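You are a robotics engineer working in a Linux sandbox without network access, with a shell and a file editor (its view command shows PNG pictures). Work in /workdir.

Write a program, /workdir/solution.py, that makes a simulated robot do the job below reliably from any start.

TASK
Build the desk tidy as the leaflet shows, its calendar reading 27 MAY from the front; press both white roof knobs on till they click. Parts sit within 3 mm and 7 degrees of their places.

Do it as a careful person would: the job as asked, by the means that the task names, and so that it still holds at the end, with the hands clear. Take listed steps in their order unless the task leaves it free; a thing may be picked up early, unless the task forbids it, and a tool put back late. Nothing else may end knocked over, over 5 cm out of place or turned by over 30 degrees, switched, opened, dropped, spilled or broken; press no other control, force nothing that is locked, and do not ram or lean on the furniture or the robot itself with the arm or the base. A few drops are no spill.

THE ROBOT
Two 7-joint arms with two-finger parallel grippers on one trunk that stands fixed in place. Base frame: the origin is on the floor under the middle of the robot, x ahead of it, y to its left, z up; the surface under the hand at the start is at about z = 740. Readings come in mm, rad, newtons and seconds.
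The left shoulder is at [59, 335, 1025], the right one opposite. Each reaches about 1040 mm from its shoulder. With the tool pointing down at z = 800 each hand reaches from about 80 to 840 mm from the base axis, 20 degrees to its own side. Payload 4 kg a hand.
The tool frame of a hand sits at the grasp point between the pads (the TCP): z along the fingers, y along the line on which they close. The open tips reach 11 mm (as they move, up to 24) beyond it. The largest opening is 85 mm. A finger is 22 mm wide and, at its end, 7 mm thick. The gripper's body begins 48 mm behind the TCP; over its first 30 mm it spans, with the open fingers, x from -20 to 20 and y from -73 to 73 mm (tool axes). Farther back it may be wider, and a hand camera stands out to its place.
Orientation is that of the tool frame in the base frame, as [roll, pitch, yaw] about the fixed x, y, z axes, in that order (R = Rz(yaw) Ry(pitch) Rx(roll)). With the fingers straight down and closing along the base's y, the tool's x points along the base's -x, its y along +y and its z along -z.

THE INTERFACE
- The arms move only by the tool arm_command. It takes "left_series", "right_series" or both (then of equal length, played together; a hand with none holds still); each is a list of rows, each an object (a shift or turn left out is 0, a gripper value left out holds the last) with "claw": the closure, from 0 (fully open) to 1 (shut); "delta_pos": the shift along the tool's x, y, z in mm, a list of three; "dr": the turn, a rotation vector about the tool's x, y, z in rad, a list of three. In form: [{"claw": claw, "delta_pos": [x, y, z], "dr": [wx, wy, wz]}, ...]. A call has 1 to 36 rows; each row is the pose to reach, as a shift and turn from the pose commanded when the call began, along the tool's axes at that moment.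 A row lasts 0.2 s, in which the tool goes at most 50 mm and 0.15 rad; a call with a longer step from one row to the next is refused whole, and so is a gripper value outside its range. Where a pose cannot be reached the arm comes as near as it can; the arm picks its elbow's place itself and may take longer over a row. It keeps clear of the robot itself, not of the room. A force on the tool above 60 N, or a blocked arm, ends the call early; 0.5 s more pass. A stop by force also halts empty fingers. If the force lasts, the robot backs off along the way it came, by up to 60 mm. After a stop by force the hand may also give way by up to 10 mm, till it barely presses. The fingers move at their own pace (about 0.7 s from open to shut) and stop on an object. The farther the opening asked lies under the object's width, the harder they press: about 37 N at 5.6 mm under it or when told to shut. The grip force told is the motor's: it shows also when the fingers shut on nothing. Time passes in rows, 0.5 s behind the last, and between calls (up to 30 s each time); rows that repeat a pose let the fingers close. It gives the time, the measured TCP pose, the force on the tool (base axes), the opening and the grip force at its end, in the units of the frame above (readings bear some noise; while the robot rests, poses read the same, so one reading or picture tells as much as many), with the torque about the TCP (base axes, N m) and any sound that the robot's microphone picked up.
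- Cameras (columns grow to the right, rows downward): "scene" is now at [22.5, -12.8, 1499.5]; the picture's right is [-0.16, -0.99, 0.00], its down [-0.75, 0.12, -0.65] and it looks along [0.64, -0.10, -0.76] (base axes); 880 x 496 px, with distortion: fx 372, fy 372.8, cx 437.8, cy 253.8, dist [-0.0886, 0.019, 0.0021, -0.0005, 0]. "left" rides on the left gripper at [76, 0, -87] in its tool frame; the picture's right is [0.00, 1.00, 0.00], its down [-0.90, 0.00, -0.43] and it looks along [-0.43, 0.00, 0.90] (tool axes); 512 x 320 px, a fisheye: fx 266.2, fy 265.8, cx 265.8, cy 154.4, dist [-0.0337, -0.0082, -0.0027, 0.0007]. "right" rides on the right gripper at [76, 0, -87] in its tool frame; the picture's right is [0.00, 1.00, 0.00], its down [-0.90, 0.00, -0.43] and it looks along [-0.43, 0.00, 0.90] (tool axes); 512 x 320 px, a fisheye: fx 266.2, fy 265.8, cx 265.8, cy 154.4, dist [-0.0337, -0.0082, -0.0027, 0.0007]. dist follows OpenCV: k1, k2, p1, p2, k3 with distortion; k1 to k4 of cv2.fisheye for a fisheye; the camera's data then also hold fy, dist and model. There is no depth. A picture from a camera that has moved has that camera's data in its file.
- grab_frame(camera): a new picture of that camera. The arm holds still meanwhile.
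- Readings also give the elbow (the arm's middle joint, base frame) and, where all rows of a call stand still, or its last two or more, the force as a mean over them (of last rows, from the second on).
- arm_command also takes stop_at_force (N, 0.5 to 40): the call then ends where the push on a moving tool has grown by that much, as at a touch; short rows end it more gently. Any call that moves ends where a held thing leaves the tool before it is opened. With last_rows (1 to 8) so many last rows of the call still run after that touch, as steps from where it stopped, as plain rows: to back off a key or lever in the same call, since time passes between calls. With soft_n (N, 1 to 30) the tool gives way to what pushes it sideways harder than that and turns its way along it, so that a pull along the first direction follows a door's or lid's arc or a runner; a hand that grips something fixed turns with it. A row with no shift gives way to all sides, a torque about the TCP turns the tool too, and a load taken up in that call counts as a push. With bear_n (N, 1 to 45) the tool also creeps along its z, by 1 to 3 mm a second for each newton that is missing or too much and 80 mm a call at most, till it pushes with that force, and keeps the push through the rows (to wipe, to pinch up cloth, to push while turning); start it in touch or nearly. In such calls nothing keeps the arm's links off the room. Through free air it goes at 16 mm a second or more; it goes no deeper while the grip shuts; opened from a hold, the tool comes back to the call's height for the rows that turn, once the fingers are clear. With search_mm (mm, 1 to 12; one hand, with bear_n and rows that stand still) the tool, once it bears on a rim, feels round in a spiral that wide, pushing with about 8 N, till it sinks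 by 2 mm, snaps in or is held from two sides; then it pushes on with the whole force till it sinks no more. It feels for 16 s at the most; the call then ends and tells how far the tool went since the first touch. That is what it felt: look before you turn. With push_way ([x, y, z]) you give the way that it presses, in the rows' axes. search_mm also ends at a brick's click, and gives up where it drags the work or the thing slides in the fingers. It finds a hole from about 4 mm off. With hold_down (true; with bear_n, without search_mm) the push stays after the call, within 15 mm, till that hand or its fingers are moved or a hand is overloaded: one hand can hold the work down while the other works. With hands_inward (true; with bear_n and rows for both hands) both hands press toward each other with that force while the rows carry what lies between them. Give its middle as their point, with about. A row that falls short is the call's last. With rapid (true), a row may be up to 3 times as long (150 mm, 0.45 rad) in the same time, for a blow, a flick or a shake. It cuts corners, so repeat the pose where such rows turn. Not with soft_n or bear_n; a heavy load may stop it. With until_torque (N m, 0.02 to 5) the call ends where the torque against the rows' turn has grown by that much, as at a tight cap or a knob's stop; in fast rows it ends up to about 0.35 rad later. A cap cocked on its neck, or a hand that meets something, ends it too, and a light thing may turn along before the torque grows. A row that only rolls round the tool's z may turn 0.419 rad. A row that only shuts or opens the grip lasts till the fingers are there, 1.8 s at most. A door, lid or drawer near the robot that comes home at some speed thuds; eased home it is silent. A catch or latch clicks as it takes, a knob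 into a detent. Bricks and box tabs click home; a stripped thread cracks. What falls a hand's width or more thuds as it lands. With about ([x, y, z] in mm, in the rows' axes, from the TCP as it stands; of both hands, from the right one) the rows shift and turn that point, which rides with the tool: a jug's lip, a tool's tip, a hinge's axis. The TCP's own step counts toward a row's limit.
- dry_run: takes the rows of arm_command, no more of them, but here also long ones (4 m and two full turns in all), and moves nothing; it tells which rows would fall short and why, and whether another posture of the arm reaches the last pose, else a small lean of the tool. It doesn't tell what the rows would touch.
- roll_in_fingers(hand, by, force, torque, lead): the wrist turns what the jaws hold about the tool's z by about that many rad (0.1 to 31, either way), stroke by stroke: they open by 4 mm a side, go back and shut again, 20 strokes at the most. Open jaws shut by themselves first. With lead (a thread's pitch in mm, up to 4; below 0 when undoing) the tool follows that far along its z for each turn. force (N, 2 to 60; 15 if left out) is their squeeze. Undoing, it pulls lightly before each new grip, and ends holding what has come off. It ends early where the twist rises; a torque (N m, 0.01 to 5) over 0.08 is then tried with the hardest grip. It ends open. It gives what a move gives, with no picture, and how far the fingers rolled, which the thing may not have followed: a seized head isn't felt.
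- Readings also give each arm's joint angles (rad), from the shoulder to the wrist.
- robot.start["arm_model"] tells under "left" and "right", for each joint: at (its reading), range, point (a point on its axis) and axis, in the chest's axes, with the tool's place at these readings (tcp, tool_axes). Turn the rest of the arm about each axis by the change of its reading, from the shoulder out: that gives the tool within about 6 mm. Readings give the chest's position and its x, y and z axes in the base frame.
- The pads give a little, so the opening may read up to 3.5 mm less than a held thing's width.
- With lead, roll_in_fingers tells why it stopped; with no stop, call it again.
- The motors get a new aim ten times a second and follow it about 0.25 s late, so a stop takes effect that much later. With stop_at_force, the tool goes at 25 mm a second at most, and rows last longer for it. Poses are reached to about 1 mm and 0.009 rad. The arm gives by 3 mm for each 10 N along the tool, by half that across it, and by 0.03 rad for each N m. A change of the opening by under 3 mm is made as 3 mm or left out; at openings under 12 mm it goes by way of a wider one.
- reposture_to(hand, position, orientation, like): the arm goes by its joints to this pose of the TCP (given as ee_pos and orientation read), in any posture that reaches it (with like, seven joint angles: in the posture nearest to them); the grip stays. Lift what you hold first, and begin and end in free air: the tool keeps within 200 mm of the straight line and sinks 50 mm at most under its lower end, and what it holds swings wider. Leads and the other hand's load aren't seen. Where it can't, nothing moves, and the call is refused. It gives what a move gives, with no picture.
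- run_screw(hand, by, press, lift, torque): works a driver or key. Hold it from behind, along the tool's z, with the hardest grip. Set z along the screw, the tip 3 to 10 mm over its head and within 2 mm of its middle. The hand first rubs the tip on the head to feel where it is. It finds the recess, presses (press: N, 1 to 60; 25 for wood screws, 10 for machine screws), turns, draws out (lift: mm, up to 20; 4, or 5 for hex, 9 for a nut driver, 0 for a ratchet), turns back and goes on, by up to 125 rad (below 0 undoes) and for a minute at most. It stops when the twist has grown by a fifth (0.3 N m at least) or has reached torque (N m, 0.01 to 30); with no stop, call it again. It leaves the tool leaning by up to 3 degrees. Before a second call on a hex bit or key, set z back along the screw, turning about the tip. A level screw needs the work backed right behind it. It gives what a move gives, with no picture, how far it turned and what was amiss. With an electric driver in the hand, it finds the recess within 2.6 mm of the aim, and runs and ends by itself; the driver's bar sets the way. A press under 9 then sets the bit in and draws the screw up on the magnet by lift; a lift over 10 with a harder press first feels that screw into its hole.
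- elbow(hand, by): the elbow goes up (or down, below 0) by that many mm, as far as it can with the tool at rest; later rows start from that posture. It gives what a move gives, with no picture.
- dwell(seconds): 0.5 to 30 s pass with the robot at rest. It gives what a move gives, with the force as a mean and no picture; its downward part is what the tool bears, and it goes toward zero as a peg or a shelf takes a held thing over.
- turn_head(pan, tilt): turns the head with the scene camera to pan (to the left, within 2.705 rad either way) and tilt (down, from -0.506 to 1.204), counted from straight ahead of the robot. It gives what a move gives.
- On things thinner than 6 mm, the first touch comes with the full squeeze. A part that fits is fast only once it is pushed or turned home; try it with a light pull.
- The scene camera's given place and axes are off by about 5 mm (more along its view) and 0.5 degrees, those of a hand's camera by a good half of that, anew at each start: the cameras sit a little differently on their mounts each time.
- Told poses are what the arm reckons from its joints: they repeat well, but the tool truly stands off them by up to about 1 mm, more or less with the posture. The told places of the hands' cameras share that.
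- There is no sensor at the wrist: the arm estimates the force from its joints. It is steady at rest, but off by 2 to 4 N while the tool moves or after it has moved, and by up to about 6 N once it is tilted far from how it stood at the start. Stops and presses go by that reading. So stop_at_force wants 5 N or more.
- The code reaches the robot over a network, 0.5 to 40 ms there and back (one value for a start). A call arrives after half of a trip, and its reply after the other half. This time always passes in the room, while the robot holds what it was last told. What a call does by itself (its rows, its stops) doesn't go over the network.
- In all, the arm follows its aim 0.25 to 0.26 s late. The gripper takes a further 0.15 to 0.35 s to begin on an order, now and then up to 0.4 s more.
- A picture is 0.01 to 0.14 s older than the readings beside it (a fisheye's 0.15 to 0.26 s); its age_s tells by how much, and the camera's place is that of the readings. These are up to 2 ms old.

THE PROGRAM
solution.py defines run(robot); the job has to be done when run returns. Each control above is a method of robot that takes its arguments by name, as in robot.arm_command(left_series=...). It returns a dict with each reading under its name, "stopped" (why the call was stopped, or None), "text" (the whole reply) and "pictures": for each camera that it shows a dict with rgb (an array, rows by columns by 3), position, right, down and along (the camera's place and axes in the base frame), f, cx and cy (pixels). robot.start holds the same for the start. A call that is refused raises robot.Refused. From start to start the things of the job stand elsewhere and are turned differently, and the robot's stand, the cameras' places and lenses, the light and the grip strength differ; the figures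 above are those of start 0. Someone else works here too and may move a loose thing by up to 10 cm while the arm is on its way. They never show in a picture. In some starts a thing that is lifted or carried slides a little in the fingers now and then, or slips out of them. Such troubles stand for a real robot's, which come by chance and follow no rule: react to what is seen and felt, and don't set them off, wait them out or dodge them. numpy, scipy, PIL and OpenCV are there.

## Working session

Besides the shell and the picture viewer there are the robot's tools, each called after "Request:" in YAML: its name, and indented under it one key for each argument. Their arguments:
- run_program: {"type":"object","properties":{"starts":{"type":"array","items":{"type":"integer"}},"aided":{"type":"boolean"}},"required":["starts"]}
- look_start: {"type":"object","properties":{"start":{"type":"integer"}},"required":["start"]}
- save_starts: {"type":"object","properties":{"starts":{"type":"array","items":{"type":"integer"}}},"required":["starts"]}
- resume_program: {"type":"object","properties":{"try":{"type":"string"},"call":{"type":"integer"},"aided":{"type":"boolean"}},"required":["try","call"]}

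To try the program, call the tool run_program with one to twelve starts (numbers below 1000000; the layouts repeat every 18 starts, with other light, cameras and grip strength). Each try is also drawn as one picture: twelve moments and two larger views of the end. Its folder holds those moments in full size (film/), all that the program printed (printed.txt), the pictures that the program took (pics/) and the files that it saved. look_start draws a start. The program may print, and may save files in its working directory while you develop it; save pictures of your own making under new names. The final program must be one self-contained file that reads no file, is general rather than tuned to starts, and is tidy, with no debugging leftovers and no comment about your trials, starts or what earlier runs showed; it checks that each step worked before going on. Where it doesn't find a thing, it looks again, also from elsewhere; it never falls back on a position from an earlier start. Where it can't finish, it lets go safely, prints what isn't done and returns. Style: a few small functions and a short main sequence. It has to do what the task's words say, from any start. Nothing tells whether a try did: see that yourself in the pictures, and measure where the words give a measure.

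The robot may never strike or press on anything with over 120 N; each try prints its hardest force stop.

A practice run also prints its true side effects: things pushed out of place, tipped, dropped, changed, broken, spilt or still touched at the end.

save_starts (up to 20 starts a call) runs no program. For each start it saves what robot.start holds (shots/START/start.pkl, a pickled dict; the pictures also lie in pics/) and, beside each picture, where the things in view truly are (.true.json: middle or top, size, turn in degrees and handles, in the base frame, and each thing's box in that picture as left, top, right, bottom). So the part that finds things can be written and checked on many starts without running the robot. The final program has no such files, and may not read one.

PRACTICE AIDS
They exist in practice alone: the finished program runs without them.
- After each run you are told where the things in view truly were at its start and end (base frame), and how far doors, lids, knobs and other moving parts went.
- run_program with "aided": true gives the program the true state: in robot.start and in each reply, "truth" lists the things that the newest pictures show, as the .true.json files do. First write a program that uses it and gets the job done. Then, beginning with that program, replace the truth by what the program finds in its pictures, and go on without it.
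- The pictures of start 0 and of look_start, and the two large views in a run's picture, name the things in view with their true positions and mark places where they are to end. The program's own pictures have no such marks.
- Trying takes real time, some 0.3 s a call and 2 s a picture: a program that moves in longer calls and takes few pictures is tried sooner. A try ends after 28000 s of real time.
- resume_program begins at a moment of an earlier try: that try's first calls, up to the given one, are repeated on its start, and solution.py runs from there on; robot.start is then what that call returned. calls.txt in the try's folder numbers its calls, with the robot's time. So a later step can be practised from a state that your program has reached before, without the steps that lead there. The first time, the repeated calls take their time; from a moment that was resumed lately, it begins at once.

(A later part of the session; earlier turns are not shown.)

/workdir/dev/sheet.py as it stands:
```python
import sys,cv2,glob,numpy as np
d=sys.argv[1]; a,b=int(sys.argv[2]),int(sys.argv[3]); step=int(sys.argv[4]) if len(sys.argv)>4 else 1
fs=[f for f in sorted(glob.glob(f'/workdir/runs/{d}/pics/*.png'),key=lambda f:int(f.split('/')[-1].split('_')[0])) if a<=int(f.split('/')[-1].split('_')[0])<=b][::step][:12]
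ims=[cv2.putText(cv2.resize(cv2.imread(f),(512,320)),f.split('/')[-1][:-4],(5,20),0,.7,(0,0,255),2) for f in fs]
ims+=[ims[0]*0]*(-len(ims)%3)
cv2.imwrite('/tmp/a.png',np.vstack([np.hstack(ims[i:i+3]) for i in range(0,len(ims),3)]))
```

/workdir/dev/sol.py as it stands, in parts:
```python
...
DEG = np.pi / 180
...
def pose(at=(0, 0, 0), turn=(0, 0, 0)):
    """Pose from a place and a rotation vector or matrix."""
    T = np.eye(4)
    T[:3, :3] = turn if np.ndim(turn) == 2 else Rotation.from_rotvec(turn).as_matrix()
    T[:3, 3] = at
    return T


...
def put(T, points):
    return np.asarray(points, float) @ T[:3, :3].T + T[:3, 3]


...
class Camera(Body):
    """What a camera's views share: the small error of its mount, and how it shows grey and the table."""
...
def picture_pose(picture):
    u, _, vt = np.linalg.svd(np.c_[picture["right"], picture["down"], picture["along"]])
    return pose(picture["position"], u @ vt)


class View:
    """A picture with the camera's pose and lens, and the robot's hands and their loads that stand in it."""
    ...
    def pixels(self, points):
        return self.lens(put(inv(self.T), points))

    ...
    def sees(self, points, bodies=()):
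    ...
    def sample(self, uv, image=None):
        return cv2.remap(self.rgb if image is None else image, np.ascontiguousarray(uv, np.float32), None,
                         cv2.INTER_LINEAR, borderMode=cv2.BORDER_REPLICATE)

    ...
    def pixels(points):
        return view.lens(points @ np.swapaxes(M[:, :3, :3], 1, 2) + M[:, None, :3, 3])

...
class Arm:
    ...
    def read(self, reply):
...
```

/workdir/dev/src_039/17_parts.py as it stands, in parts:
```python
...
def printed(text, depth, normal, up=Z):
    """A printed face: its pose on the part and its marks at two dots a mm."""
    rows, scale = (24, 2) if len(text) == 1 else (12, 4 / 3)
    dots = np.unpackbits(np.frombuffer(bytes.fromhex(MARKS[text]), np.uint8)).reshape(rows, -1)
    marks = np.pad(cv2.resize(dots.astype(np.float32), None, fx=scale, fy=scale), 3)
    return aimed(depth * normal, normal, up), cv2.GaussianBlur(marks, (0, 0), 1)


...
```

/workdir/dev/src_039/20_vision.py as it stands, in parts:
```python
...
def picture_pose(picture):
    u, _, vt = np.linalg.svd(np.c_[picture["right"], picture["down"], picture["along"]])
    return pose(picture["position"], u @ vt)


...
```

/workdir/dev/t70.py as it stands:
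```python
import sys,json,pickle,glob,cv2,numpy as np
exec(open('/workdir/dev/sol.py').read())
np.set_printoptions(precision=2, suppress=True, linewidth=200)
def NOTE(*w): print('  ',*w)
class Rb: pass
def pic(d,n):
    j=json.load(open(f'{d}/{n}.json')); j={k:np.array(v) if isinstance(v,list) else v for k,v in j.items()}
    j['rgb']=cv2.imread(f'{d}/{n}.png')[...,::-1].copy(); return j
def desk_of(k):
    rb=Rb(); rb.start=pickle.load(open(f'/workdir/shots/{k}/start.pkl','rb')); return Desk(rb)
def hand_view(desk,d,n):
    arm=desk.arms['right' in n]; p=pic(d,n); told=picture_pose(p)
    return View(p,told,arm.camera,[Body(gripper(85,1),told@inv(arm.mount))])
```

Request:
run_program:
  starts: [610,622,623,624,625,626,627,628,629,630,631,639]

```text
start 610: the program ran to its end; ended at 1683 s after 1001 calls; force stops 0; side effects: none; picture: runs/039_start610/film.png
truly, at the start (base frame, mm): desk tidy base middle [452.0, 224.0, 746.0], turned 59.0 degrees; tidy back wall middle [792.0, 81.0, 783.0], turned -86.0 degrees; tall inner wall middle [735.0, 416.0, 798.0], turned -76.0 degrees; tall inner wall middle [766.0, 293.0, 798.0], turned -76.0 degrees; end wall middle [712.0, 504.0, 783.0], turned -76.0 degrees; end wall middle [745.0, 376.0, 783.0], turned -76.0 degrees; front panel middle [631.0, 451.0, 779.0], turned 104.0 degrees; front panel middle [656.0, 354.0, 779.0], turned -76.0 degrees; pen divider middle [756.0, 333.0, 779.0], turned -76.0 degrees; pen divider middle [723.0, 461.0, 779.0], turned -76.0 degrees; little drawer middle [678.0, -252.0, 758.0], turned 28.0 degrees; calendar shelf middle [478.0, -206.0, 757.0], turned 10.0 degrees; green month bar middle [598.0, -103.0, 752.0], turned 167.0 degrees; blue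 month bar middle [592.0, 79.0, 746.0], turned 96.0 degrees; white month bar middle [893.0, -235.0, 746.0], turned 150.0 degrees; pink date cube middle [816.0, -282.0, 764.0], turned 77.0 degrees
truly, at the end (base frame, mm): desk tidy base middle [475.0, 21.0, 746.0], turned -91.0 degrees; tidy back wall middle [499.0, 21.0, 784.0], turned 89.0 degrees; tall inner wall middle [475.0, 59.0, 799.0], turned -92.0 degrees; tall inner wall middle [473.0, -16.0, 799.0], turned -92.0 degrees; end wall middle [476.0, 130.0, 784.0], turned -92.0 degrees; end wall middle [472.0, -87.0, 784.0], turned -91.0 degrees; front panel middle [451.0, 103.0, 788.0], turned 89.0 degrees; front panel middle [448.0, -59.0, 788.0], turned -91.0 degrees; pen divider middle [473.0, -53.0, 788.0], turned 89.0 degrees; pen divider middle [476.0, 96.0, 788.0], turned -92.0 degrees; little drawer middle [461.0, 22.0, 765.0], turned -92.0 degrees; calendar shelf middle [466.0, 22.0, 796.0], turned -91.0 degrees; white month bar middle [445.0, 24.0, 791.0], turned -91.0 degrees; pink date cube middle [456.0, 41.0, 815.0], turned -92.0 degrees; cream date cube middle [454.0, 4.0, 815.0], turned -92.0 degrees; tidy roof middle [465.0, 22.0, 840.0], turned -92.0 degrees
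right divider: it slipped out of the fingers
flower: it slipped out of the fingers

start 622: the program ran to its end; ended at 1766 s after 1117 calls; force stops 0; side effects: none; picture: runs/039_start622/film.png
truly, at the start (base frame, mm): desk tidy base middle [360.0, 64.0, 746.0], turned 12.0 degrees; tidy back wall middle [666.0, -59.0, 783.0], turned -67.0 degrees; tall inner wall middle [516.0, 313.0, 798.0], turned -105.0 degrees; tall inner wall middle [484.0, 191.0, 798.0], turned -105.0 degrees; end wall middle [539.0, 401.0, 783.0], turned -105.0 degrees; end wall middle [505.0, 274.0, 783.0], turned -105.0 degrees; front panel middle [442.0, 395.0, 779.0], turned 75.0 degrees; front panel middle [417.0, 298.0, 779.0], turned -105.0 degrees; pen divider middle [494.0, 231.0, 779.0], turned -105.0 degrees; pen divider middle [528.0, 359.0, 779.0], turned -105.0 degrees; little drawer middle [683.0, -483.0, 758.0], turned -25.0 degrees; calendar shelf middle [491.0, -82.0, 757.0], turned -6.0 degrees; green month bar middle [368.0, -192.0, 746.0], turned -117.0 degrees; blue month bar middle [554.0, -36.0, 746.0], turned -91.0 degrees; white month bar middle [587.0, -408.0, 752.0], turned 17.0 degrees; pink date cube middle [482.0, -271.0, 763.0], turned 35.0 degrees
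truly, at the end (base frame, mm): desk tidy base middle [361.0, 17.0, 746.0], turned -98.0 degrees; tidy back wall middle [385.0, 13.0, 784.0], turned -98.0 degrees; tall inner wall middle [365.0, 54.0, 799.0], turned -99.0 degrees; tall inner wall middle [354.0, -20.0, 799.0], turned -99.0 degrees; end wall middle [376.0, 124.0, 784.0], turned -99.0 degrees; end wall middle [344.0, -91.0, 784.0], turned -98.0 degrees; front panel middle [347.0, 101.0, 788.0], turned 82.0 degrees; front panel middle [323.0, -59.0, 788.0], turned -98.0 degrees; pen divider middle [349.0, -57.0, 788.0], turned -98.0 degrees; pen divider middle [371.0, 90.0, 788.0], turned -99.0 degrees; little drawer middle [346.0, 19.0, 765.0], turned -98.0 degrees; calendar shelf middle [352.0, 18.0, 796.0], turned -99.0 degrees; white month bar middle [331.0, 20.0, 791.0], turned -99.0 degrees; pink date cube middle [344.0, 38.0, 815.0], turned -99.0 degrees; cream date cube middle [339.0, 1.0, 815.0], turned -99.0 degrees; tidy roof middle [351.0, 18.0, 840.0], turned 81.0 degrees
roof: it slipped out of the fingers
left knob: it does not go in

start 623: the program ran to its end; ended at 1514 s after 949 calls; force stops 0; side effects: none; picture: runs/039_start623/film.png
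truly, at the start (base frame, mm): desk tidy base middle [449.0, 40.0, 746.0], turned 11.0 degrees; tidy back wall middle [725.0, -14.0, 783.0], turned -91.0 degrees; tall inner wall middle [601.0, 304.0, 798.0], turned -110.0 degrees; tall inner wall middle [558.0, 185.0, 798.0], turned -110.0 degrees; end wall middle [631.0, 390.0, 783.0], turned -110.0 degrees; end wall middle [587.0, 266.0, 783.0], turned -110.0 degrees; front panel middle [534.0, 392.0, 779.0], turned 70.0 degrees; front panel middle [501.0, 298.0, 779.0], turned -110.0 degrees; pen divider middle [572.0, 224.0, 779.0], turned -110.0 degrees; pen divider middle [617.0, 348.0, 779.0], turned -110.0 degrees; little drawer middle [887.0, -512.0, 752.0], turned -25.0 degrees; calendar shelf middle [665.0, -469.0, 761.0], turned -8.0 degrees; green month bar middle [362.0, -221.0, 746.0], turned 81.0 degrees; blue month bar middle [576.0, -77.0, 746.0], turned 2.0 degrees; white month bar middle [639.0, -265.0, 752.0], turned -168.0 degrees; pink date cube middle [479.0, -431.0, 758.0], turned 133.0 degrees
truly, at the end (base frame, mm): desk tidy base middle [426.0, 17.0, 746.0], turned -89.0 degrees; tidy back wall middle [450.0, 18.0, 784.0], turned 91.0 degrees; tall inner wall middle [425.0, 55.0, 799.0], turned -89.0 degrees; tall inner wall middle [426.0, -21.0, 799.0], turned -89.0 degrees; end wall middle [424.0, 126.0, 784.0], turned -90.0 degrees; end wall middle [427.0, -91.0, 784.0], turned -89.0 degrees; front panel middle [399.0, 98.0, 788.0], turned 91.0 degrees; front panel middle [402.0, -64.0, 788.0], turned -89.0 degrees; pen divider middle [427.0, -57.0, 788.0], turned -89.0 degrees; pen divider middle [424.0, 92.0, 788.0], turned -90.0 degrees; little drawer middle [411.0, 17.0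, 765.0], turned -89.0 degrees; calendar shelf middle [418.0, 17.0, 796.0], turned -89.0 degrees; white month bar middle [396.0, 18.0, 791.0], turned -89.0 degrees; pink date cube middle [407.0, 36.0, 815.0], turned -89.0 degrees; cream date cube middle [407.0, -2.0, 815.0], turned -89.0 degrees; tidy roof middle [416.0, 17.0, 840.0], turned 91.0 degrees

start 624: the program ran to its end; ended at 701 s after 368 calls; force stops 0; side effects: none; picture: runs/039_start624/film.png
truly, at the start (base frame, mm): desk tidy base middle [572.0, -19.0, 746.0], turned -30.0 degrees; tidy back wall middle [809.0, 41.0, 783.0], turned -81.0 degrees; tall inner wall middle [684.0, 307.0, 798.0], turned -89.0 degrees; tall inner wall middle [687.0, 181.0, 798.0], turned -89.0 degrees; end wall middle [682.0, 398.0, 783.0], turned -89.0 degrees; end wall middle [685.0, 266.0, 783.0], turned -89.0 degrees; front panel middle [591.0, 365.0, 779.0], turned 91.0 degrees; front panel middle [593.0, 265.0, 779.0], turned -89.0 degrees; pen divider middle [686.0, 222.0, 779.0], turned -89.0 degrees; pen divider middle [683.0, 354.0, 779.0], turned -89.0 degrees; little drawer middle [751.0, -388.0, 758.0], turned -20.0 degrees; calendar shelf middle [560.0, -210.0, 757.0], turned -133.0 degrees; green month bar middle [668.0, -377.0, 752.0], turned -52.0 degrees; blue month bar middle [444.0, -353.0, 746.0], turned -146.0 degrees; white month bar middle [541.0, -392.0, 746.0], turned -121.0 degrees; pink date cube middle [754.0, -573.0, 758.0], turned 31.0 degrees
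truly, at the end (base frame, mm): desk tidy base middle [476.0, 3.0, 746.0], turned -90.0 degrees; tidy back wall middle [500.0, 3.0, 784.0], turned -90.0 degrees; tall inner wall middle [475.0, 41.0, 799.0], turned -90.0 degrees; tall inner wall middle [476.0, -35.0, 799.0], turned -90.0 degrees; end wall middle [654.0, 274.0, 791.0], turned -84.0 degrees; end wall middle [683.0, 270.0, 784.0], turned -84.0 degrees; front panel middle [582.0, 368.0, 779.0], turned 95.0 degrees; front panel middle [591.0, 268.0, 779.0], turned -84.0 degrees; pen divider middle [687.0, 232.0, 779.0], turned -84.0 degrees; pen divider middle [675.0, 364.0, 779.0], turned -84.0 degrees; little drawer middle [751.0, -388.0, 758.0], turned -20.0 degrees; calendar shelf middle [560.0, -210.0, 757.0], turned -133.0 degrees; green month bar middle [668.0, -377.0, 752.0], turned -52.0 degrees; blue month bar middle [444.0, -353.0, 746.0], turned -146.0 degrees; white month bar middle [541.0, -392.0, 746.0], turned -121.0 degrees; pink date cube middle [754.0, -573.0, 758.0], turned 31.0 degrees
left end wall: it slipped out of the fingers
left end wall: the fingers missed it
left end wall: the fingers missed it
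left end wall: the fingers missed it
left end wall: the fingers missed it
left end wall: the fingers missed it
left end wall: the fingers missed it
left end wall: the fingers missed it
left end wall: the fingers missed it
left end wall: the fingers missed it
left end wall: the fingers missed it
left end wall: the fingers missed it
Stopped: the left end wall would not go in its place
Not done: left end wall, right end wall, left front panel, right front panel, left divider, right divider, drawer, shelf, green bar, blue bar, white bar, pink cube, cream cube, roof, left knob, right knob, flower

start 625: the program ran to its end; ended at 1664 s after 962 calls; force stops 0; side effects: none; picture: runs/039_start625/film.png
truly, at the start (base frame, mm): desk tidy base middle [629.0, 85.0, 746.0], turned 94.0 degrees; tidy back wall middle [763.0, 78.0, 783.0], turned -89.0 degrees; tall inner wall middle [698.0, 402.0, 798.0], turned -104.0 degrees; tall inner wall middle [668.0, 279.0, 798.0], turned -104.0 degrees; end wall middle [720.0, 490.0, 783.0], turned -104.0 degrees; end wall middle [688.0, 362.0, 783.0], turned -104.0 degrees; front panel middle [623.0, 482.0, 779.0], turned 76.0 degrees; front panel middle [599.0, 385.0, 779.0], turned -104.0 degrees; pen divider middle [678.0, 319.0, 779.0], turned -104.0 degrees; pen divider middle [709.0, 448.0, 779.0], turned -104.0 degrees; little drawer middle [718.0, -460.0, 752.0], turned 2.0 degrees; calendar shelf middle [490.0, -256.0, 757.0], turned -7.0 degrees; green month bar middle [461.0, 54.0, 746.0], turned -67.0 degrees; blue month bar middle [395.0, -107.0, 746.0], turned -179.0 degrees; white month bar middle [822.0, -270.0, 752.0], turned -124.0 degrees; pink date cube middle [511.0, -463.0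, 758.0], turned -171.0 degrees
truly, at the end (base frame, mm): desk tidy base middle [366.0, 63.0, 746.0], turned -87.0 degrees; tidy back wall middle [390.0, 64.0, 784.0], turned 93.0 degrees; tall inner wall middle [363.0, 100.0, 799.0], turned -87.0 degrees; tall inner wall middle [367.0, 25.0, 799.0], turned -88.0 degrees; end wall middle [360.0, 171.0, 784.0], turned -88.0 degrees; end wall middle [371.0, -46.0, 784.0], turned -87.0 degrees; front panel middle [336.0, 142.0, 788.0], turned 93.0 degrees; front panel middle [344.0, -19.0, 788.0], turned -87.0 degrees; pen divider middle [369.0, -12.0, 788.0], turned -87.0 degrees; pen divider middle [362.0, 137.0, 788.0], turned -88.0 degrees; little drawer middle [352.0, 62.0, 765.0], turned -88.0 degrees; calendar shelf middle [358.0, 62.0, 796.0], turned -87.0 degrees; white month bar middle [336.0, 61.0, 791.0], turned -87.0 degrees; pink date cube middle [346.0, 81.0, 815.0], turned -88.0 degrees; cream date cube middle [348.0, 43.0, 815.0], turned -87.0 degrees; tidy roof middle [357.0, 62.0, 840.0], turned -87.0 degrees
roof: there is no way to grip it as it lies

start 626: the program ran to its end; ended at 1503 s after 942 calls; force stops 0; side effects: none; picture: runs/039_start626/film.png
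truly, at the start (base frame, mm): desk tidy base middle [455.0, 4.0, 746.0], turned -87.0 degrees; tidy back wall middle [690.0, 98.0, 783.0], turned -94.0 degrees; tall inner wall middle [523.0, 333.0, 798.0], turned -81.0 degrees; tall inner wall middle [543.0, 208.0, 798.0], turned -81.0 degrees; end wall middle [509.0, 423.0, 783.0], turned -81.0 degrees; end wall middle [530.0, 292.0, 783.0], turned -81.0 degrees; front panel middle [423.0, 378.0, 779.0], turned 99.0 degrees; front panel middle [439.0, 279.0, 779.0], turned -81.0 degrees; pen divider middle [537.0, 249.0, 779.0], turned -81.0 degrees; pen divider middle [516.0, 379.0, 779.0], turned -81.0 degrees; little drawer middle [564.0, 67.0, 752.0], turned 158.0 degrees; calendar shelf middle [622.0, -414.0, 763.0], turned -1.0 degrees; green month bar middle [402.0, -448.0, 746.0], turned 92.0 degrees; blue month bar middle [663.0, -304.0, 752.0], turned -12.0 degrees; white month bar middle [413.0, -340.0, 746.0], turned 177.0 degrees; pink date cube middle [349.0, -145.0, 758.0], turned 75.0 degrees
truly, at the end (base frame, mm): desk tidy base middle [455.0, 5.0, 746.0], turned -87.0 degrees; tidy back wall middle [479.0, 6.0, 784.0], turned -87.0 degrees; tall inner wall middle [452.0, 42.0, 799.0], turned -87.0 degrees; tall inner wall middle [456.0, -33.0, 799.0], turned -87.0 degrees; end wall middle [449.0, 113.0, 784.0], turned -87.0 degrees; end wall middle [460.0, -104.0, 784.0], turned -87.0 degrees; front panel middle [425.0, 84.0, 788.0], turned 93.0 degrees; front panel middle [434.0, -77.0, 788.0], turned -87.0 degrees; pen divider middle [458.0, -69.0, 788.0], turned -87.0 degrees; pen divider middle [450.0, 79.0, 788.0], turned -87.0 degrees; little drawer middle [440.0, 4.0, 765.0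], turned -87.0 degrees; calendar shelf middle [447.0, 5.0, 796.0], turned -87.0 degrees; white month bar middle [425.0, 4.0, 791.0], turned -87.0 degrees; pink date cube middle [434.0, 22.0, 815.0], turned -87.0 degrees; cream date cube middle [437.0, -14.0, 815.0], turned -87.0 degrees; tidy roof middle [445.0, 5.0, 840.0], turned -87.0 degrees
green bar: it is not as it was

start 627: the program ran to its end; ended at 1911 s after 1160 calls; force stops 0; side effects: none; picture: runs/039_start627/film.png
truly, at the start (base frame, mm): desk tidy base middle [565.0, 50.0, 746.0], turned -180.0 degrees; tidy back wall middle [758.0, -19.0, 783.0], turned -82.0 degrees; tall inner wall middle [764.0, 288.0, 798.0], turned -98.0 degrees; tall inner wall middle [746.0, 163.0, 798.0], turned -98.0 degrees; end wall middle [777.0, 378.0, 783.0], turned -98.0 degrees; end wall middle [758.0, 248.0, 783.0], turned -98.0 degrees; front panel middle [682.0, 361.0, 779.0], turned 82.0 degrees; front panel middle [668.0, 262.0, 779.0], turned -98.0 degrees; pen divider middle [752.0, 204.0, 779.0], turned -98.0 degrees; pen divider middle [771.0, 335.0, 779.0], turned -98.0 degrees; little drawer middle [466.0, -162.0, 752.0], turned -173.0 degrees; calendar shelf middle [657.0, -548.0, 757.0], turned 118.0 degrees; green month bar middle [706.0, -182.0, 746.0], turned -7.0 degrees; blue month bar middle [630.0, -128.0, 746.0], turned 64.0 degrees; white month bar middle [698.0, -383.0, 752.0], turned -154.0 degrees; pink date cube middle [842.0, -371.0, 762.0], turned 78.0 degrees
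truly, at the end (base frame, mm): desk tidy base middle [483.0, 36.0, 746.0], turned -90.0 degrees; tidy back wall middle [507.0, 36.0, 784.0], turned 90.0 degrees; tall inner wall middle [482.0, 74.0, 799.0], turned -91.0 degrees; tall inner wall middle [482.0, -1.0, 799.0], turned -91.0 degrees; end wall middle [483.0, 145.0, 784.0], turned -91.0 degrees; end wall middle [481.0, -72.0, 784.0], turned -90.0 degrees; front panel middle [458.0, 118.0, 788.0], turned 90.0 degrees; front panel middle [457.0, -45.0, 788.0], turned -90.0 degrees; pen divider middle [482.0, -38.0, 788.0], turned -90.0 degrees; pen divider middle [483.0, 111.0, 788.0], turned 89.0 degrees; little drawer middle [467.0, 37.0, 765.0], turned -91.0 degrees; calendar shelf middle [474.0, 36.0, 796.0], turned -90.0 degrees; white month bar middle [453.0, 37.0, 791.0], turned -90.0 degrees; pink date cube middle [463.0, 55.0, 815.0], turned -90.0 degrees; cream date cube middle [463.0, 18.0, 815.0], turned -91.0 degrees; tidy roof middle [474.0, 36.0, 840.0], turned 90.0 degrees
left end wall: it slipped out of the fingers
left end wall: it seems to stop short
right divider: it slipped out of the fingers
cream cube: it slipped out of the fingers

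start 628: the program ran to its end; ended at 1658 s after 1010 calls; force stops 0; side effects: none; picture: runs/039_start628/film.png
truly, at the start (base frame, mm): desk tidy base middle [452.0, 224.0, 746.0], turned 59.0 degrees; tidy back wall middle [792.0, 80.0, 783.0], turned -86.0 degrees; tall inner wall middle [735.0, 415.0, 798.0], turned -76.0 degrees; tall inner wall middle [766.0, 293.0, 798.0], turned -76.0 degrees; end wall middle [712.0, 503.0, 783.0], turned -76.0 degrees; end wall middle [745.0, 375.0, 783.0], turned -76.0 degrees; front panel middle [631.0, 450.0, 779.0], turned 104.0 degrees; front panel middle [656.0, 353.0, 779.0], turned -76.0 degrees; pen divider middle [756.0, 333.0, 779.0], turned -76.0 degrees; pen divider middle [723.0, 461.0, 779.0], turned -76.0 degrees; little drawer middle [678.0, -252.0, 758.0], turned 28.0 degrees; calendar shelf middle [478.0, -206.0, 757.0], turned 10.0 degrees; green month bar middle [598.0, -103.0, 752.0], turned 167.0 degrees; blue month bar middle [592.0, 78.0, 746.0], turned 96.0 degrees; white month bar middle [893.0, -236.0, 746.0], turned 150.0 degrees; pink date cube middle [816.0, -282.0, 764.0], turned 77.0 degrees
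truly, at the end (base frame, mm): desk tidy base middle [467.0, 20.0, 746.0], turned -92.0 degrees; tidy back wall middle [491.0, 19.0, 784.0], turned 88.0 degrees; tall inner wall middle [467.0, 58.0, 799.0], turned -92.0 degrees; tall inner wall middle [465.0, -18.0, 799.0], turned -92.0 degrees; end wall middle [469.0, 129.0, 784.0], turned -93.0 degrees; end wall middle [462.0, -89.0, 784.0], turned -91.0 degrees; front panel middle [443.0, 102.0, 788.0], turned 88.0 degrees; front panel middle [439.0, -60.0, 788.0], turned -92.0 degrees; pen divider middle [464.0, -55.0, 788.0], turned 89.0 degrees; pen divider middle [468.0, 95.0, 788.0], turned -92.0 degrees; little drawer middle [451.0, 21.0, 765.0], turned -92.0 degrees; calendar shelf middle [458.0, 20.0, 796.0], turned -92.0 degrees; white month bar middle [437.0, 22.0, 791.0], turned -92.0 degrees; pink date cube middle [448.0, 39.0, 815.0], turned -92.0 degrees; cream date cube middle [447.0, 2.0, 815.0], turned -92.0 degrees; tidy roof middle [457.0, 21.0, 840.0], turned -92.0 degrees
back wall: the fingers missed it
blue bar: it is not as it was

start 629: the program ran to its end; ended at 1589 s after 984 calls; force stops 0; side effects: none; picture: runs/039_start629/film.png
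truly, at the start (base frame, mm): desk tidy base middle [560.0, -65.0, 746.0], turned 167.0 degrees; tidy back wall middle [783.0, 0.0, 783.0], turned -87.0 degrees; tall inner wall middle [642.0, 312.0, 798.0], turned -100.0 degrees; tall inner wall middle [620.0, 188.0, 798.0], turned -100.0 degrees; end wall middle [658.0, 401.0, 783.0], turned -100.0 degrees; end wall middle [635.0, 272.0, 783.0], turned -100.0 degrees; front panel middle [562.0, 387.0, 779.0], turned 80.0 degrees; front panel middle [545.0, 289.0, 779.0], turned -100.0 degrees; pen divider middle [627.0, 228.0, 779.0], turned -100.0 degrees; pen divider middle [651.0, 358.0, 779.0], turned -100.0 degrees; little drawer middle [824.0, -485.0, 752.0], turned -95.0 degrees; calendar shelf middle [746.0, -364.0, 763.0], turned 31.0 degrees; green month bar middle [575.0, 110.0, 746.0], turned -18.0 degrees; blue month bar middle [433.0, -277.0, 746.0], turned 100.0 degrees; white month bar middle [979.0, -279.0, 746.0], turned -39.0 degrees; pink date cube middle [621.0, -294.0, 764.0], turned 104.0 degrees
truly, at the end (base frame, mm): desk tidy base middle [453.0, -4.0, 746.0], turned -93.0 degrees; tidy back wall middle [477.0, -5.0, 784.0], turned -93.0 degrees; tall inner wall middle [453.0, 34.0, 799.0], turned -93.0 degrees; tall inner wall middle [450.0, -41.0, 799.0], turned -93.0 degrees; end wall middle [457.0, 105.0, 784.0], turned -93.0 degrees; end wall middle [447.0, -112.0, 784.0], turned -92.0 degrees; front panel middle [431.0, 78.0, 788.0], turned 87.0 degrees; front panel middle [423.0, -83.0, 788.0], turned -93.0 degrees; pen divider middle [448.0, -78.0, 788.0], turned -92.0 degrees; pen divider middle [455.0, 71.0, 788.0], turned -93.0 degrees; little drawer middle [438.0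, -3.0, 765.0], turned -93.0 degrees; calendar shelf middle [444.0, -3.0, 796.0], turned -92.0 degrees; white month bar middle [422.0, -2.0, 791.0], turned -92.0 degrees; pink date cube middle [434.0, 16.0, 815.0], turned -93.0 degrees; cream date cube middle [432.0, -22.0, 815.0], turned -93.0 degrees; tidy roof middle [443.0, -3.0, 840.0], turned -93.0 degrees

start 630: the program ran to its end; ended at 1581 s after 986 calls; force stops 0; side effects: none; picture: runs/039_start630/film.png
truly, at the start (base frame, mm): desk tidy base middle [582.0, -36.0, 746.0], turned 154.0 degrees; tidy back wall middle [788.0, -48.0, 783.0], turned -88.0 degrees; tall inner wall middle [735.0, 291.0, 798.0], turned -78.0 degrees; tall inner wall middle [762.0, 167.0, 798.0], turned -78.0 degrees; end wall middle [716.0, 380.0, 783.0], turned -78.0 degrees; end wall middle [744.0, 251.0, 783.0], turned -78.0 degrees; front panel middle [632.0, 330.0, 779.0], turned 102.0 degrees; front panel middle [654.0, 232.0, 779.0], turned -78.0 degrees; pen divider middle [753.0, 208.0, 779.0], turned -78.0 degrees; pen divider middle [725.0, 337.0, 779.0], turned -78.0 degrees; little drawer middle [474.0, -411.0, 752.0], turned 178.0 degrees; calendar shelf middle [436.0, -309.0, 757.0], turned 172.0 degrees; green month bar middle [495.0, -209.0, 746.0], turned -139.0 degrees; blue month bar middle [776.0, -400.0, 752.0], turned -6.0 degrees; white month bar middle [749.0, -456.0, 752.0], turned -179.0 degrees; pink date cube middle [616.0, -178.0, 758.0], turned -104.0 degrees
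truly, at the end (base frame, mm): desk tidy base middle [486.0, 15.0, 746.0], turned -96.0 degrees; tidy back wall middle [510.0, 12.0, 784.0], turned -96.0 degrees; tall inner wall middle [489.0, 52.0, 799.0], turned -97.0 degrees; tall inner wall middle [481.0, -23.0, 799.0], turned -97.0 degrees; end wall middle [498.0, 123.0, 784.0], turned -97.0 degrees; end wall middle [473.0, -93.0, 784.0], turned -96.0 degrees; front panel middle [470.0, 98.0, 788.0], turned 83.0 degrees; front panel middle [451.0, -63.0, 788.0], turned -96.0 degrees; pen divider middle [477.0, -60.0, 788.0], turned 84.0 degrees; pen divider middle [494.0, 89.0, 788.0], turned -97.0 degrees; little drawer middle [472.0, 16.0, 765.0], turned -97.0 degrees; calendar shelf middle [478.0, 16.0, 796.0], turned -96.0 degrees; white month bar middle [456.0, 18.0, 791.0], turned -96.0 degrees; pink date cube middle [469.0, 35.0, 815.0], turned -97.0 degrees; cream date cube middle [466.0, -2.0, 815.0], turned -97.0 degrees; tidy roof middle [477.0, 15.0, 840.0], turned 84.0 degrees
right front panel: it seems to stop short
shelf: it is not as it was
cream cube: it slipped out of the fingers
roof: there is no way to grip it as it lies

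start 631: the program ran to its end; ended at 1551 s after 969 calls; force stops 0; side effects: none; picture: runs/039_start631/film.png
truly, at the start (base frame, mm): desk tidy base middle [472.0, -4.0, 746.0], turned 5.0 degrees; tidy back wall middle [668.0, -60.0, 783.0], turned -87.0 degrees; tall inner wall middle [601.0, 281.0, 798.0], turned -91.0 degrees; tall inner wall middle [599.0, 155.0, 798.0], turned -91.0 degrees; end wall middle [603.0, 372.0, 783.0], turned -91.0 degrees; end wall middle [601.0, 240.0, 783.0], turned -91.0 degrees; front panel middle [511.0, 343.0, 779.0], turned 89.0 degrees; front panel middle [509.0, 243.0, 779.0], turned -91.0 degrees; pen divider middle [600.0, 196.0, 779.0], turned -91.0 degrees; pen divider middle [602.0, 328.0, 779.0], turned -91.0 degrees; little drawer middle [752.0, -423.0, 756.0], turned -97.0 degrees; calendar shelf middle [323.0, -364.0, 757.0], turned -10.0 degrees; green month bar middle [544.0, -146.0, 746.0], turned 51.0 degrees; blue month bar middle [439.0, -180.0, 746.0], turned -75.0 degrees; white month bar middle [859.0, -222.0, 746.0], turned 101.0 degrees; pink date cube middle [655.0, -575.0, 758.0], turned -48.0 degrees
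truly, at the end (base frame, mm): desk tidy base middle [401.0, 19.0, 746.0], turned -84.0 degrees; tidy back wall middle [425.0, 21.0, 784.0], turned 96.0 degrees; tall inner wall middle [396.0, 56.0, 799.0], turned -84.0 degrees; tall inner wall middle [404.0, -19.0, 799.0], turned -84.0 degrees; end wall middle [388.0, 127.0, 784.0], turned -85.0 degrees; end wall middle [411.0, -89.0, 784.0], turned -83.0 degrees; front panel middle [366.0, 97.0, 788.0], turned 96.0 degrees; front panel middle [383.0, -64.0, 788.0], turned -84.0 degrees; pen divider middle [408.0, -55.0, 788.0], turned -83.0 degrees; pen divider middle [392.0, 93.0, 788.0], turned -85.0 degrees; little drawer middle [385.0, 17.0, 765.0], turned -85.0 degrees; calendar shelf middle [392.0, 18.0, 796.0], turned -84.0 degrees; white month bar middle [370.0, 16.0, 791.0], turned -85.0 degrees; pink date cube middle [379.0, 35.0, 815.0], turned -84.0 degrees; cream date cube middle [383.0, -2.0, 815.0], turned -84.0 degrees; tidy roof middle [391.0, 18.0, 840.0], turned -84.0 degrees
shelf: it is not as it was
white bar: there is no way to grip it as it lies

start 639: the program ran to its end; ended at 1559 s after 962 calls; force stops 0; side effects: none; picture: runs/039_start639/film.png
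truly, at the start (base frame, mm): desk tidy base middle [551.0, 13.0, 746.0], turned -90.0 degrees; tidy back wall middle [662.0, -5.0, 783.0], turned -95.0 degrees; tall inner wall middle [661.0, 347.0, 798.0], turned -86.0 degrees; tall inner wall middle [669.0, 221.0, 798.0], turned -86.0 degrees; end wall middle [655.0, 438.0, 783.0], turned -86.0 degrees; end wall middle [663.0, 306.0, 783.0], turned -86.0 degrees; front panel middle [565.0, 401.0, 779.0], turned 94.0 degrees; front panel middle [571.0, 301.0, 779.0], turned -86.0 degrees; pen divider middle [666.0, 262.0, 779.0], turned -86.0 degrees; pen divider middle [657.0, 394.0, 779.0], turned -86.0 degrees; little drawer middle [373.0, -62.0, 752.0], turned 46.0 degrees; calendar shelf middle [845.0, -238.0, 757.0], turned -82.0 degrees; green month bar middle [404.0, -191.0, 746.0], turned 153.0 degrees; blue month bar middle [429.0, 20.0, 746.0], turned -7.0 degrees; white month bar middle [553.0, -216.0, 752.0], turned 156.0 degrees; pink date cube middle [685.0, -477.0, 758.0], turned -95.0 degrees
truly, at the end (base frame, mm): desk tidy base middle [551.0, 13.0, 746.0], turned -90.0 degrees; tidy back wall middle [575.0, 13.0, 784.0], turned -90.0 degrees; tall inner wall middle [551.0, 51.0, 799.0], turned -90.0 degrees; tall inner wall middle [550.0, -24.0, 799.0], turned -91.0 degrees; end wall middle [551.0, 122.0, 784.0], turned -90.0 degrees; end wall middle [550.0, -95.0, 784.0], turned -90.0 degrees; front panel middle [526.0, 95.0, 788.0], turned 90.0 degrees; front panel middle [526.0, -67.0, 788.0], turned -90.0 degrees; pen divider middle [551.0, -61.0, 788.0], turned -90.0 degrees; pen divider middle [551.0, 88.0, 788.0], turned -90.0 degrees; little drawer middle [536.0, 14.0, 765.0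], turned -91.0 degrees; calendar shelf middle [543.0, 14.0, 796.0], turned -90.0 degrees; white month bar middle [521.0, 14.0, 791.0], turned -90.0 degrees; pink date cube middle [532.0, 33.0, 815.0], turned -90.0 degrees; cream date cube middle [532.0, -5.0, 815.0], turned -90.0 degrees; tidy roof middle [541.0, 14.0, 840.0], turned -91.0 degrees
shelf: the fingers missed it
green bar: it is not as it was
```

```bash
cd /workdir; cmp solution.py dev/solution_039.py && echo same; ls runs/039_start622 runs/039_start622/film; python -c "
import cv2; print(cv2.imread('runs/039_start622/film.png').shape)"; ls runs/039_start624/pics | grep png | tail -75 | tr '\n' ' '
```

```text
same
runs/039_start622:
calls.txt
film
film.png
pics
printed.txt
solution.py

runs/039_start622/film:
00_0s.png
01_72s.png
02_106s.png
03_171s.png
04_266s.png
05_426s.png
06_587s.png
07_812s.png
08_1007s.png
09_1243s.png
10_1453s.png
11_1766s.png
(1000, 1280, 3)
026_left.png 031_right.png 035_right.png 039_right.png 043_right.png 047_right.png 050_right.png 054_right.png 060_left.png 069_left.png 072_left.png 077_left.png 079_right.png 088_left.png 090_right.png 103_left.png 106_left.png 110_left.png 113_left.png 116_left.png 128_left.png 131_left.png 136_left.png 138_right.png 148_left.png 150_right.png 155_left.png 158_left.png 161_left.png 172_left.png 175_left.png 180_left.png 182_right.png 185_left.png 187_right.png 197_left.png 199_right.png 204_left.png 207_left.png 210_left.png 222_left.png 225_left.png 229_left.png 232_left.png 236_left.png 245_left.png 249_left.png 252_left.png 262_left.png 265_left.png 268_left.png 278_left.png 281_left.png 285_right.png 295_left.png 298_left.png 302_left.png 311_left.png 314_left.png 320_right.png 330_left.png 333_left.png 336_left.png 345_left.png 349_left.png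 352_left.png 361_left.png 364_left.png 370_right.png 379_left.png 383_left.png 386_left.png 398_left.png 401_left.png 406_right.png 
```

View /workdir/runs/039_start622/film.png

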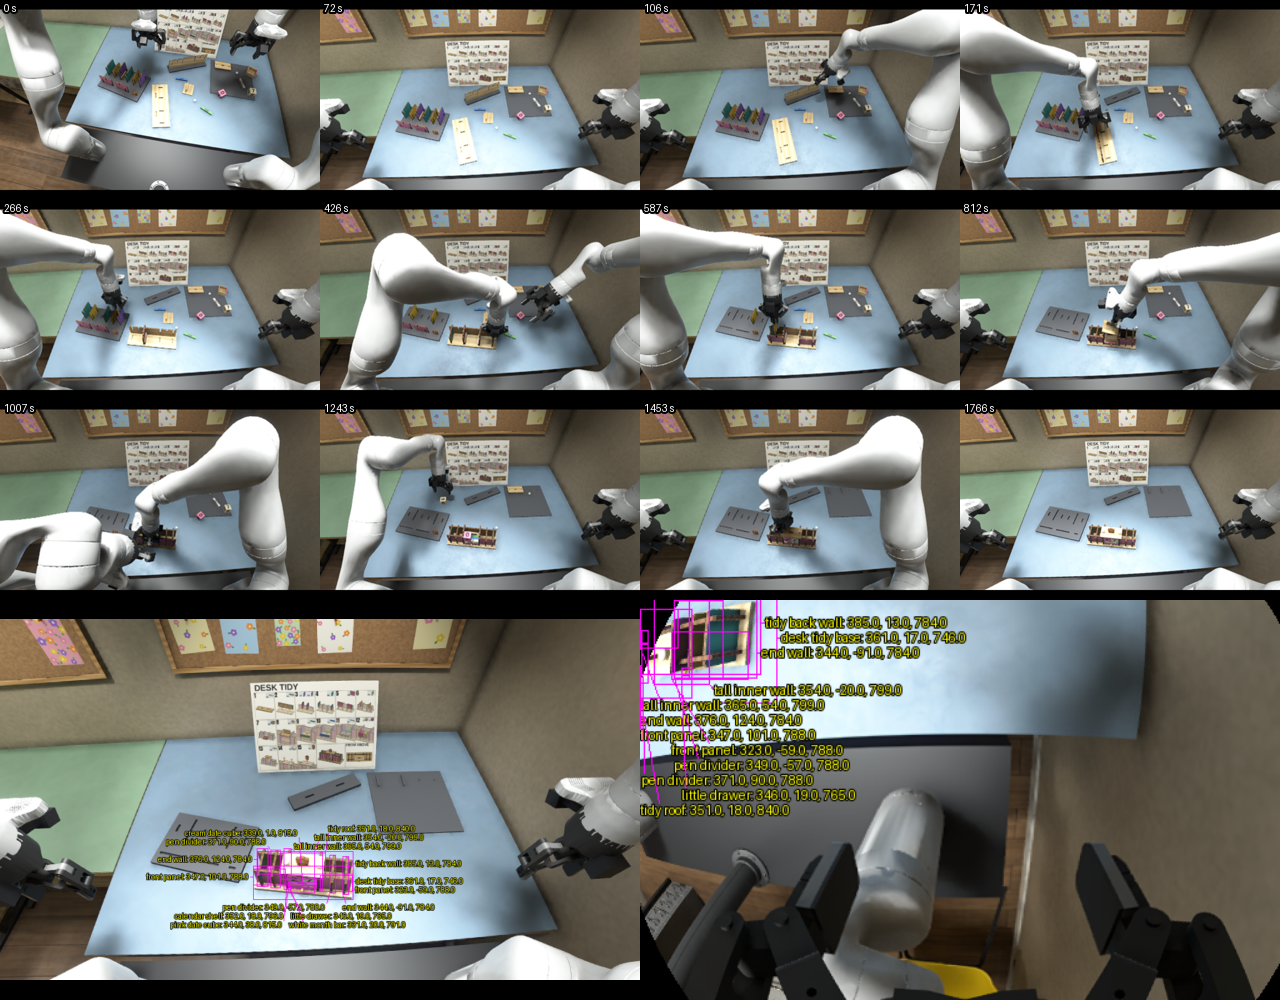

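```bash
cd /workdir; rm -f /tmp/a.png /tmp/b.png; cat > dev/t74.py <<'E'
exec(open('/workdir/dev/t70.py').read())
ends={610:(475,21,-91),622:(361,17,-98),623:(426,17,-89),625:(366,63,-87),626:(455,5,-87),627:(483,36,-90),628:(467,20,-92),629:(453,-4,-93),630:(486,15,-96),631:(401,19,-84),639:(551,13,-90)}
def warp(v,B,pts):
    return np.clip(v.sample(v.pixels(put(B,pts))),0,255).astype(np.uint8)[...,::-1]
fronts,tops=[],[]
for k,(x,y,a) in ends.items():
    d=f'/workdir/runs/039_start{k}/pics'; B=pose([x,y,753],Z*a*DEG)
    names=sorted([f.split('/')[-1][:-4] for f in glob.glob(d+'/*.png') if 'scene' not in f],key=lambda n:int(n.split('_')[0]))
    vs=[]
    for n in names[-34:]:
        p=pic(d,n); v=View(p,picture_pose(p),Camera()); c=put(B,np.array([0,-37,55.])); w=v.eye-c
        if v.sees(c[None])[0] and v.pixels(c[None])[0,1]<215: vs.append((-(w@B[:3,1])/np.linalg.norm(w)**2,n,v))
    s,n,v=max(vs,key=lambda t:t[0])
    zz,xx=np.mgrid[125:-15:-0.4,-62:62:0.4]
    im=warp(v,B,np.dstack([xx,-37+0*xx,zz])).copy(); im=(255*(im/255.)**0.7).astype(np.uint8)
    fronts.append(cv2.putText(im,f'{k} {n}/{names[-1][:4]}',(3,16),0,.5,(0,0,255),2))
    p=pic(d,names[-1]); v=View(p,picture_pose(p),Camera()); u=v.pixels(put(B,np.array([[0,-10,100.]])))[0]
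    im=cv2.resize(cv2.getRectSubPix(p['rgb'][...,::-1].copy(),(170,120),tuple(map(float,u))),None,fx=2.2,fy=2.2,interpolation=cv2.INTER_CUBIC)
    tops.append(cv2.putText(im,f'{k} {names[-1]}',(3,16),0,.5,(0,0,255),2))
for f,ims in (('a',fronts),('b',tops)):
    ims=ims+[ims[0]*0]; cv2.imwrite(f'/tmp/{f}.png',np.vstack([np.hstack(ims[i:i+4]) for i in range(0,12,4)]))
E
cat dev/src/*.py > dev/sol.py; python dev/t74.py
```

```text
(no output)
```

View /tmp/a.png

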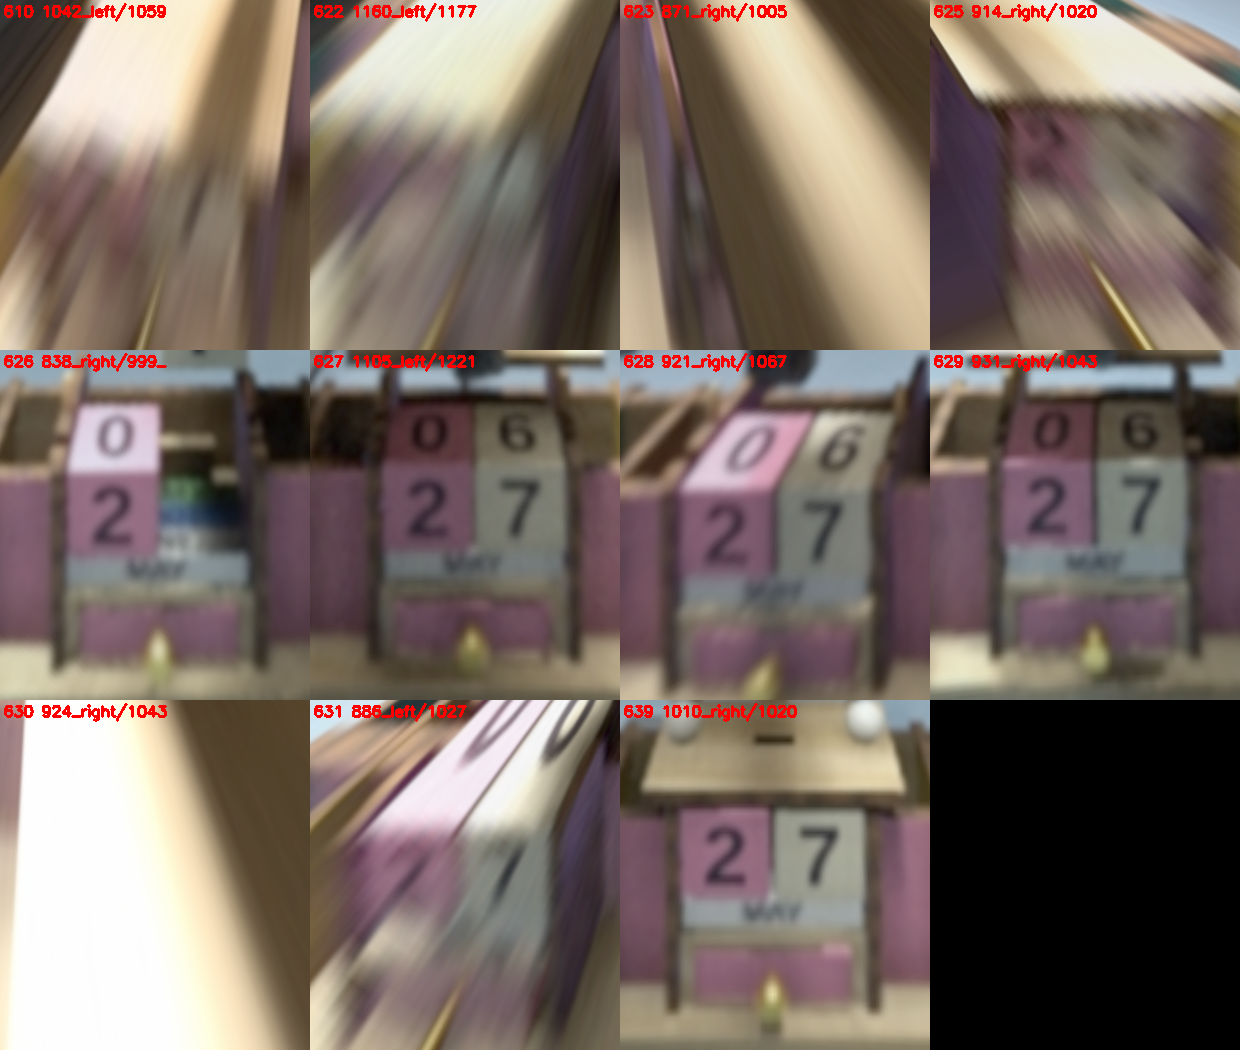

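View /tmp/b.png

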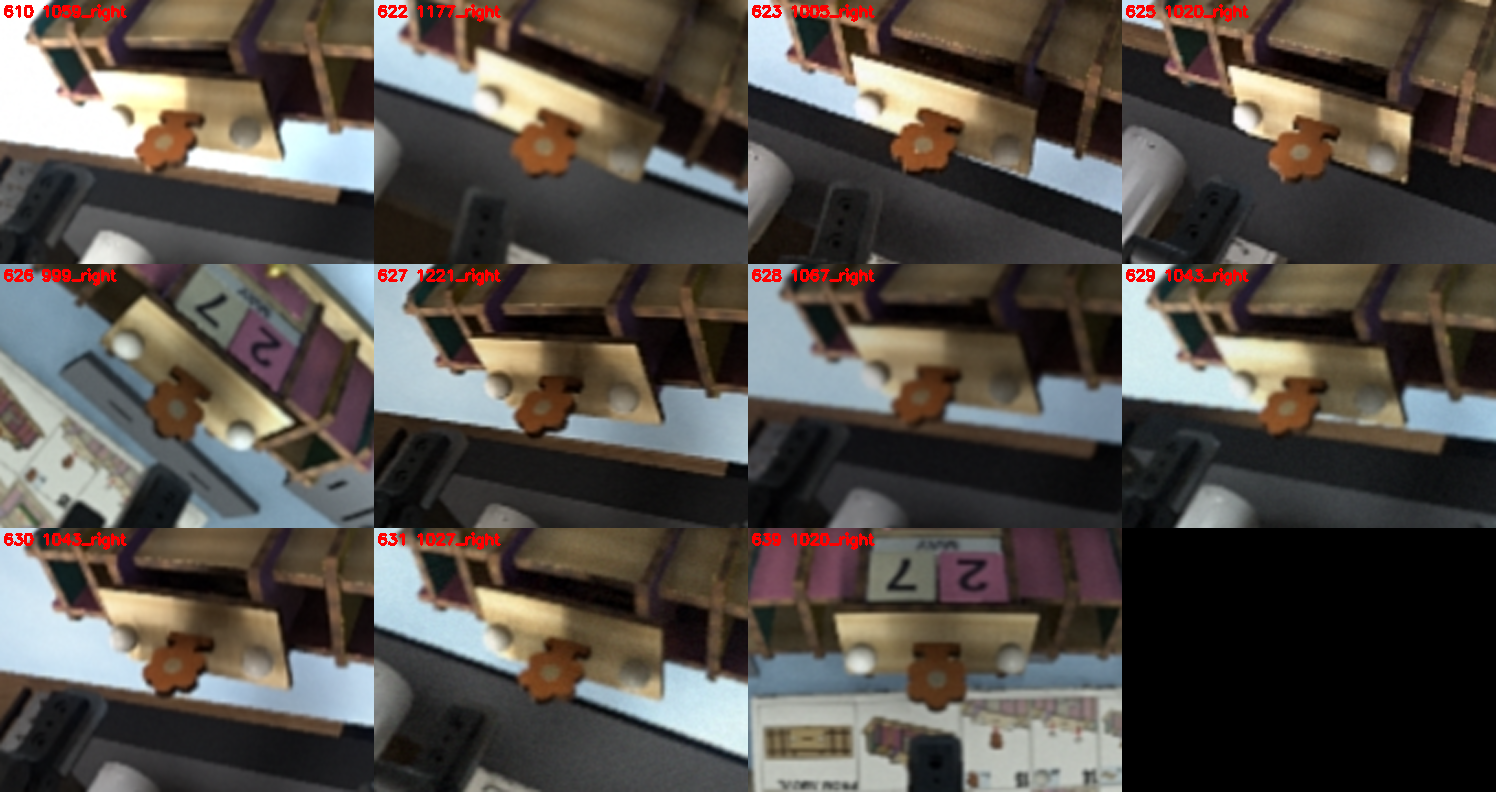

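```bash
cd /workdir; rm -f /tmp/a.png /tmp/b.png; cat > dev/t75.py <<'E'
exec(open('/workdir/dev/t74.py').read().split('fronts,tops')[0])
rows=[]
for k in (610,622,623,625,630,631):
    x,y,a=ends[k]; d=f'/workdir/runs/039_start{k}/pics'; B=pose([x,y,753],Z*a*DEG)
    names=sorted([f.split('/')[-1][:-4] for f in glob.glob(d+'/*.png') if 'scene' not in f],key=lambda n:int(n.split('_')[0]))
    tpl_c=np.hstack([np.pad(printed(t,18,Z,Y)[1],((9,9),(17,17))) for t in '06']); tpl_b=printed('JUNE',6,Z,Y)[1]
    tpl_m=printed('MAY',6,Z,Y)[1]
    best={'c':(-1,),'b':(-1,)}
    for n in names[-130:-12]:
        p=pic(d,n); eye=p['position']
        if np.linalg.norm(eye-B[:3,3])>400: continue
        v=View(p,picture_pose(p),Camera())
        for key,z,tpl in (('c',80,tpl_c),('b',44,tpl_b)):
            yy,xx=np.mgrid[20:-60:-0.5,-55:55:0.5]; pts=np.dstack([xx,yy,z+0*xx])
            if not v.sees(put(B,np.array([[0,-25,z]])))[0]: continue
            im=warp(v,B,pts).copy(); g=np.log(im.astype(np.float32).mean(-1)+4); ink=cv2.morphologyEx(g,cv2.MORPH_BLACKHAT,np.ones((15,15)))
            s=cv2.matchTemplate(ink,tpl.astype(np.float32),cv2.TM_CCOEFF_NORMED).max()
            if s>best[key][0]: best[key]=(s,n,im)
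    rows.append(np.vstack([cv2.putText(cv2.resize((255*(b[2]/255.)**0.8).astype(np.uint8),None,fx=1.2,fy=1.2),f'{k} {b[1]}',(3,16),0,.5,(0,0,255),2) for b in best.values()]))
cv2.imwrite('/tmp/b.png',np.hstack(rows))
E
python dev/t75.py; python dev/sheet.py 039_start624 204 268
```

```text
(no output)
```

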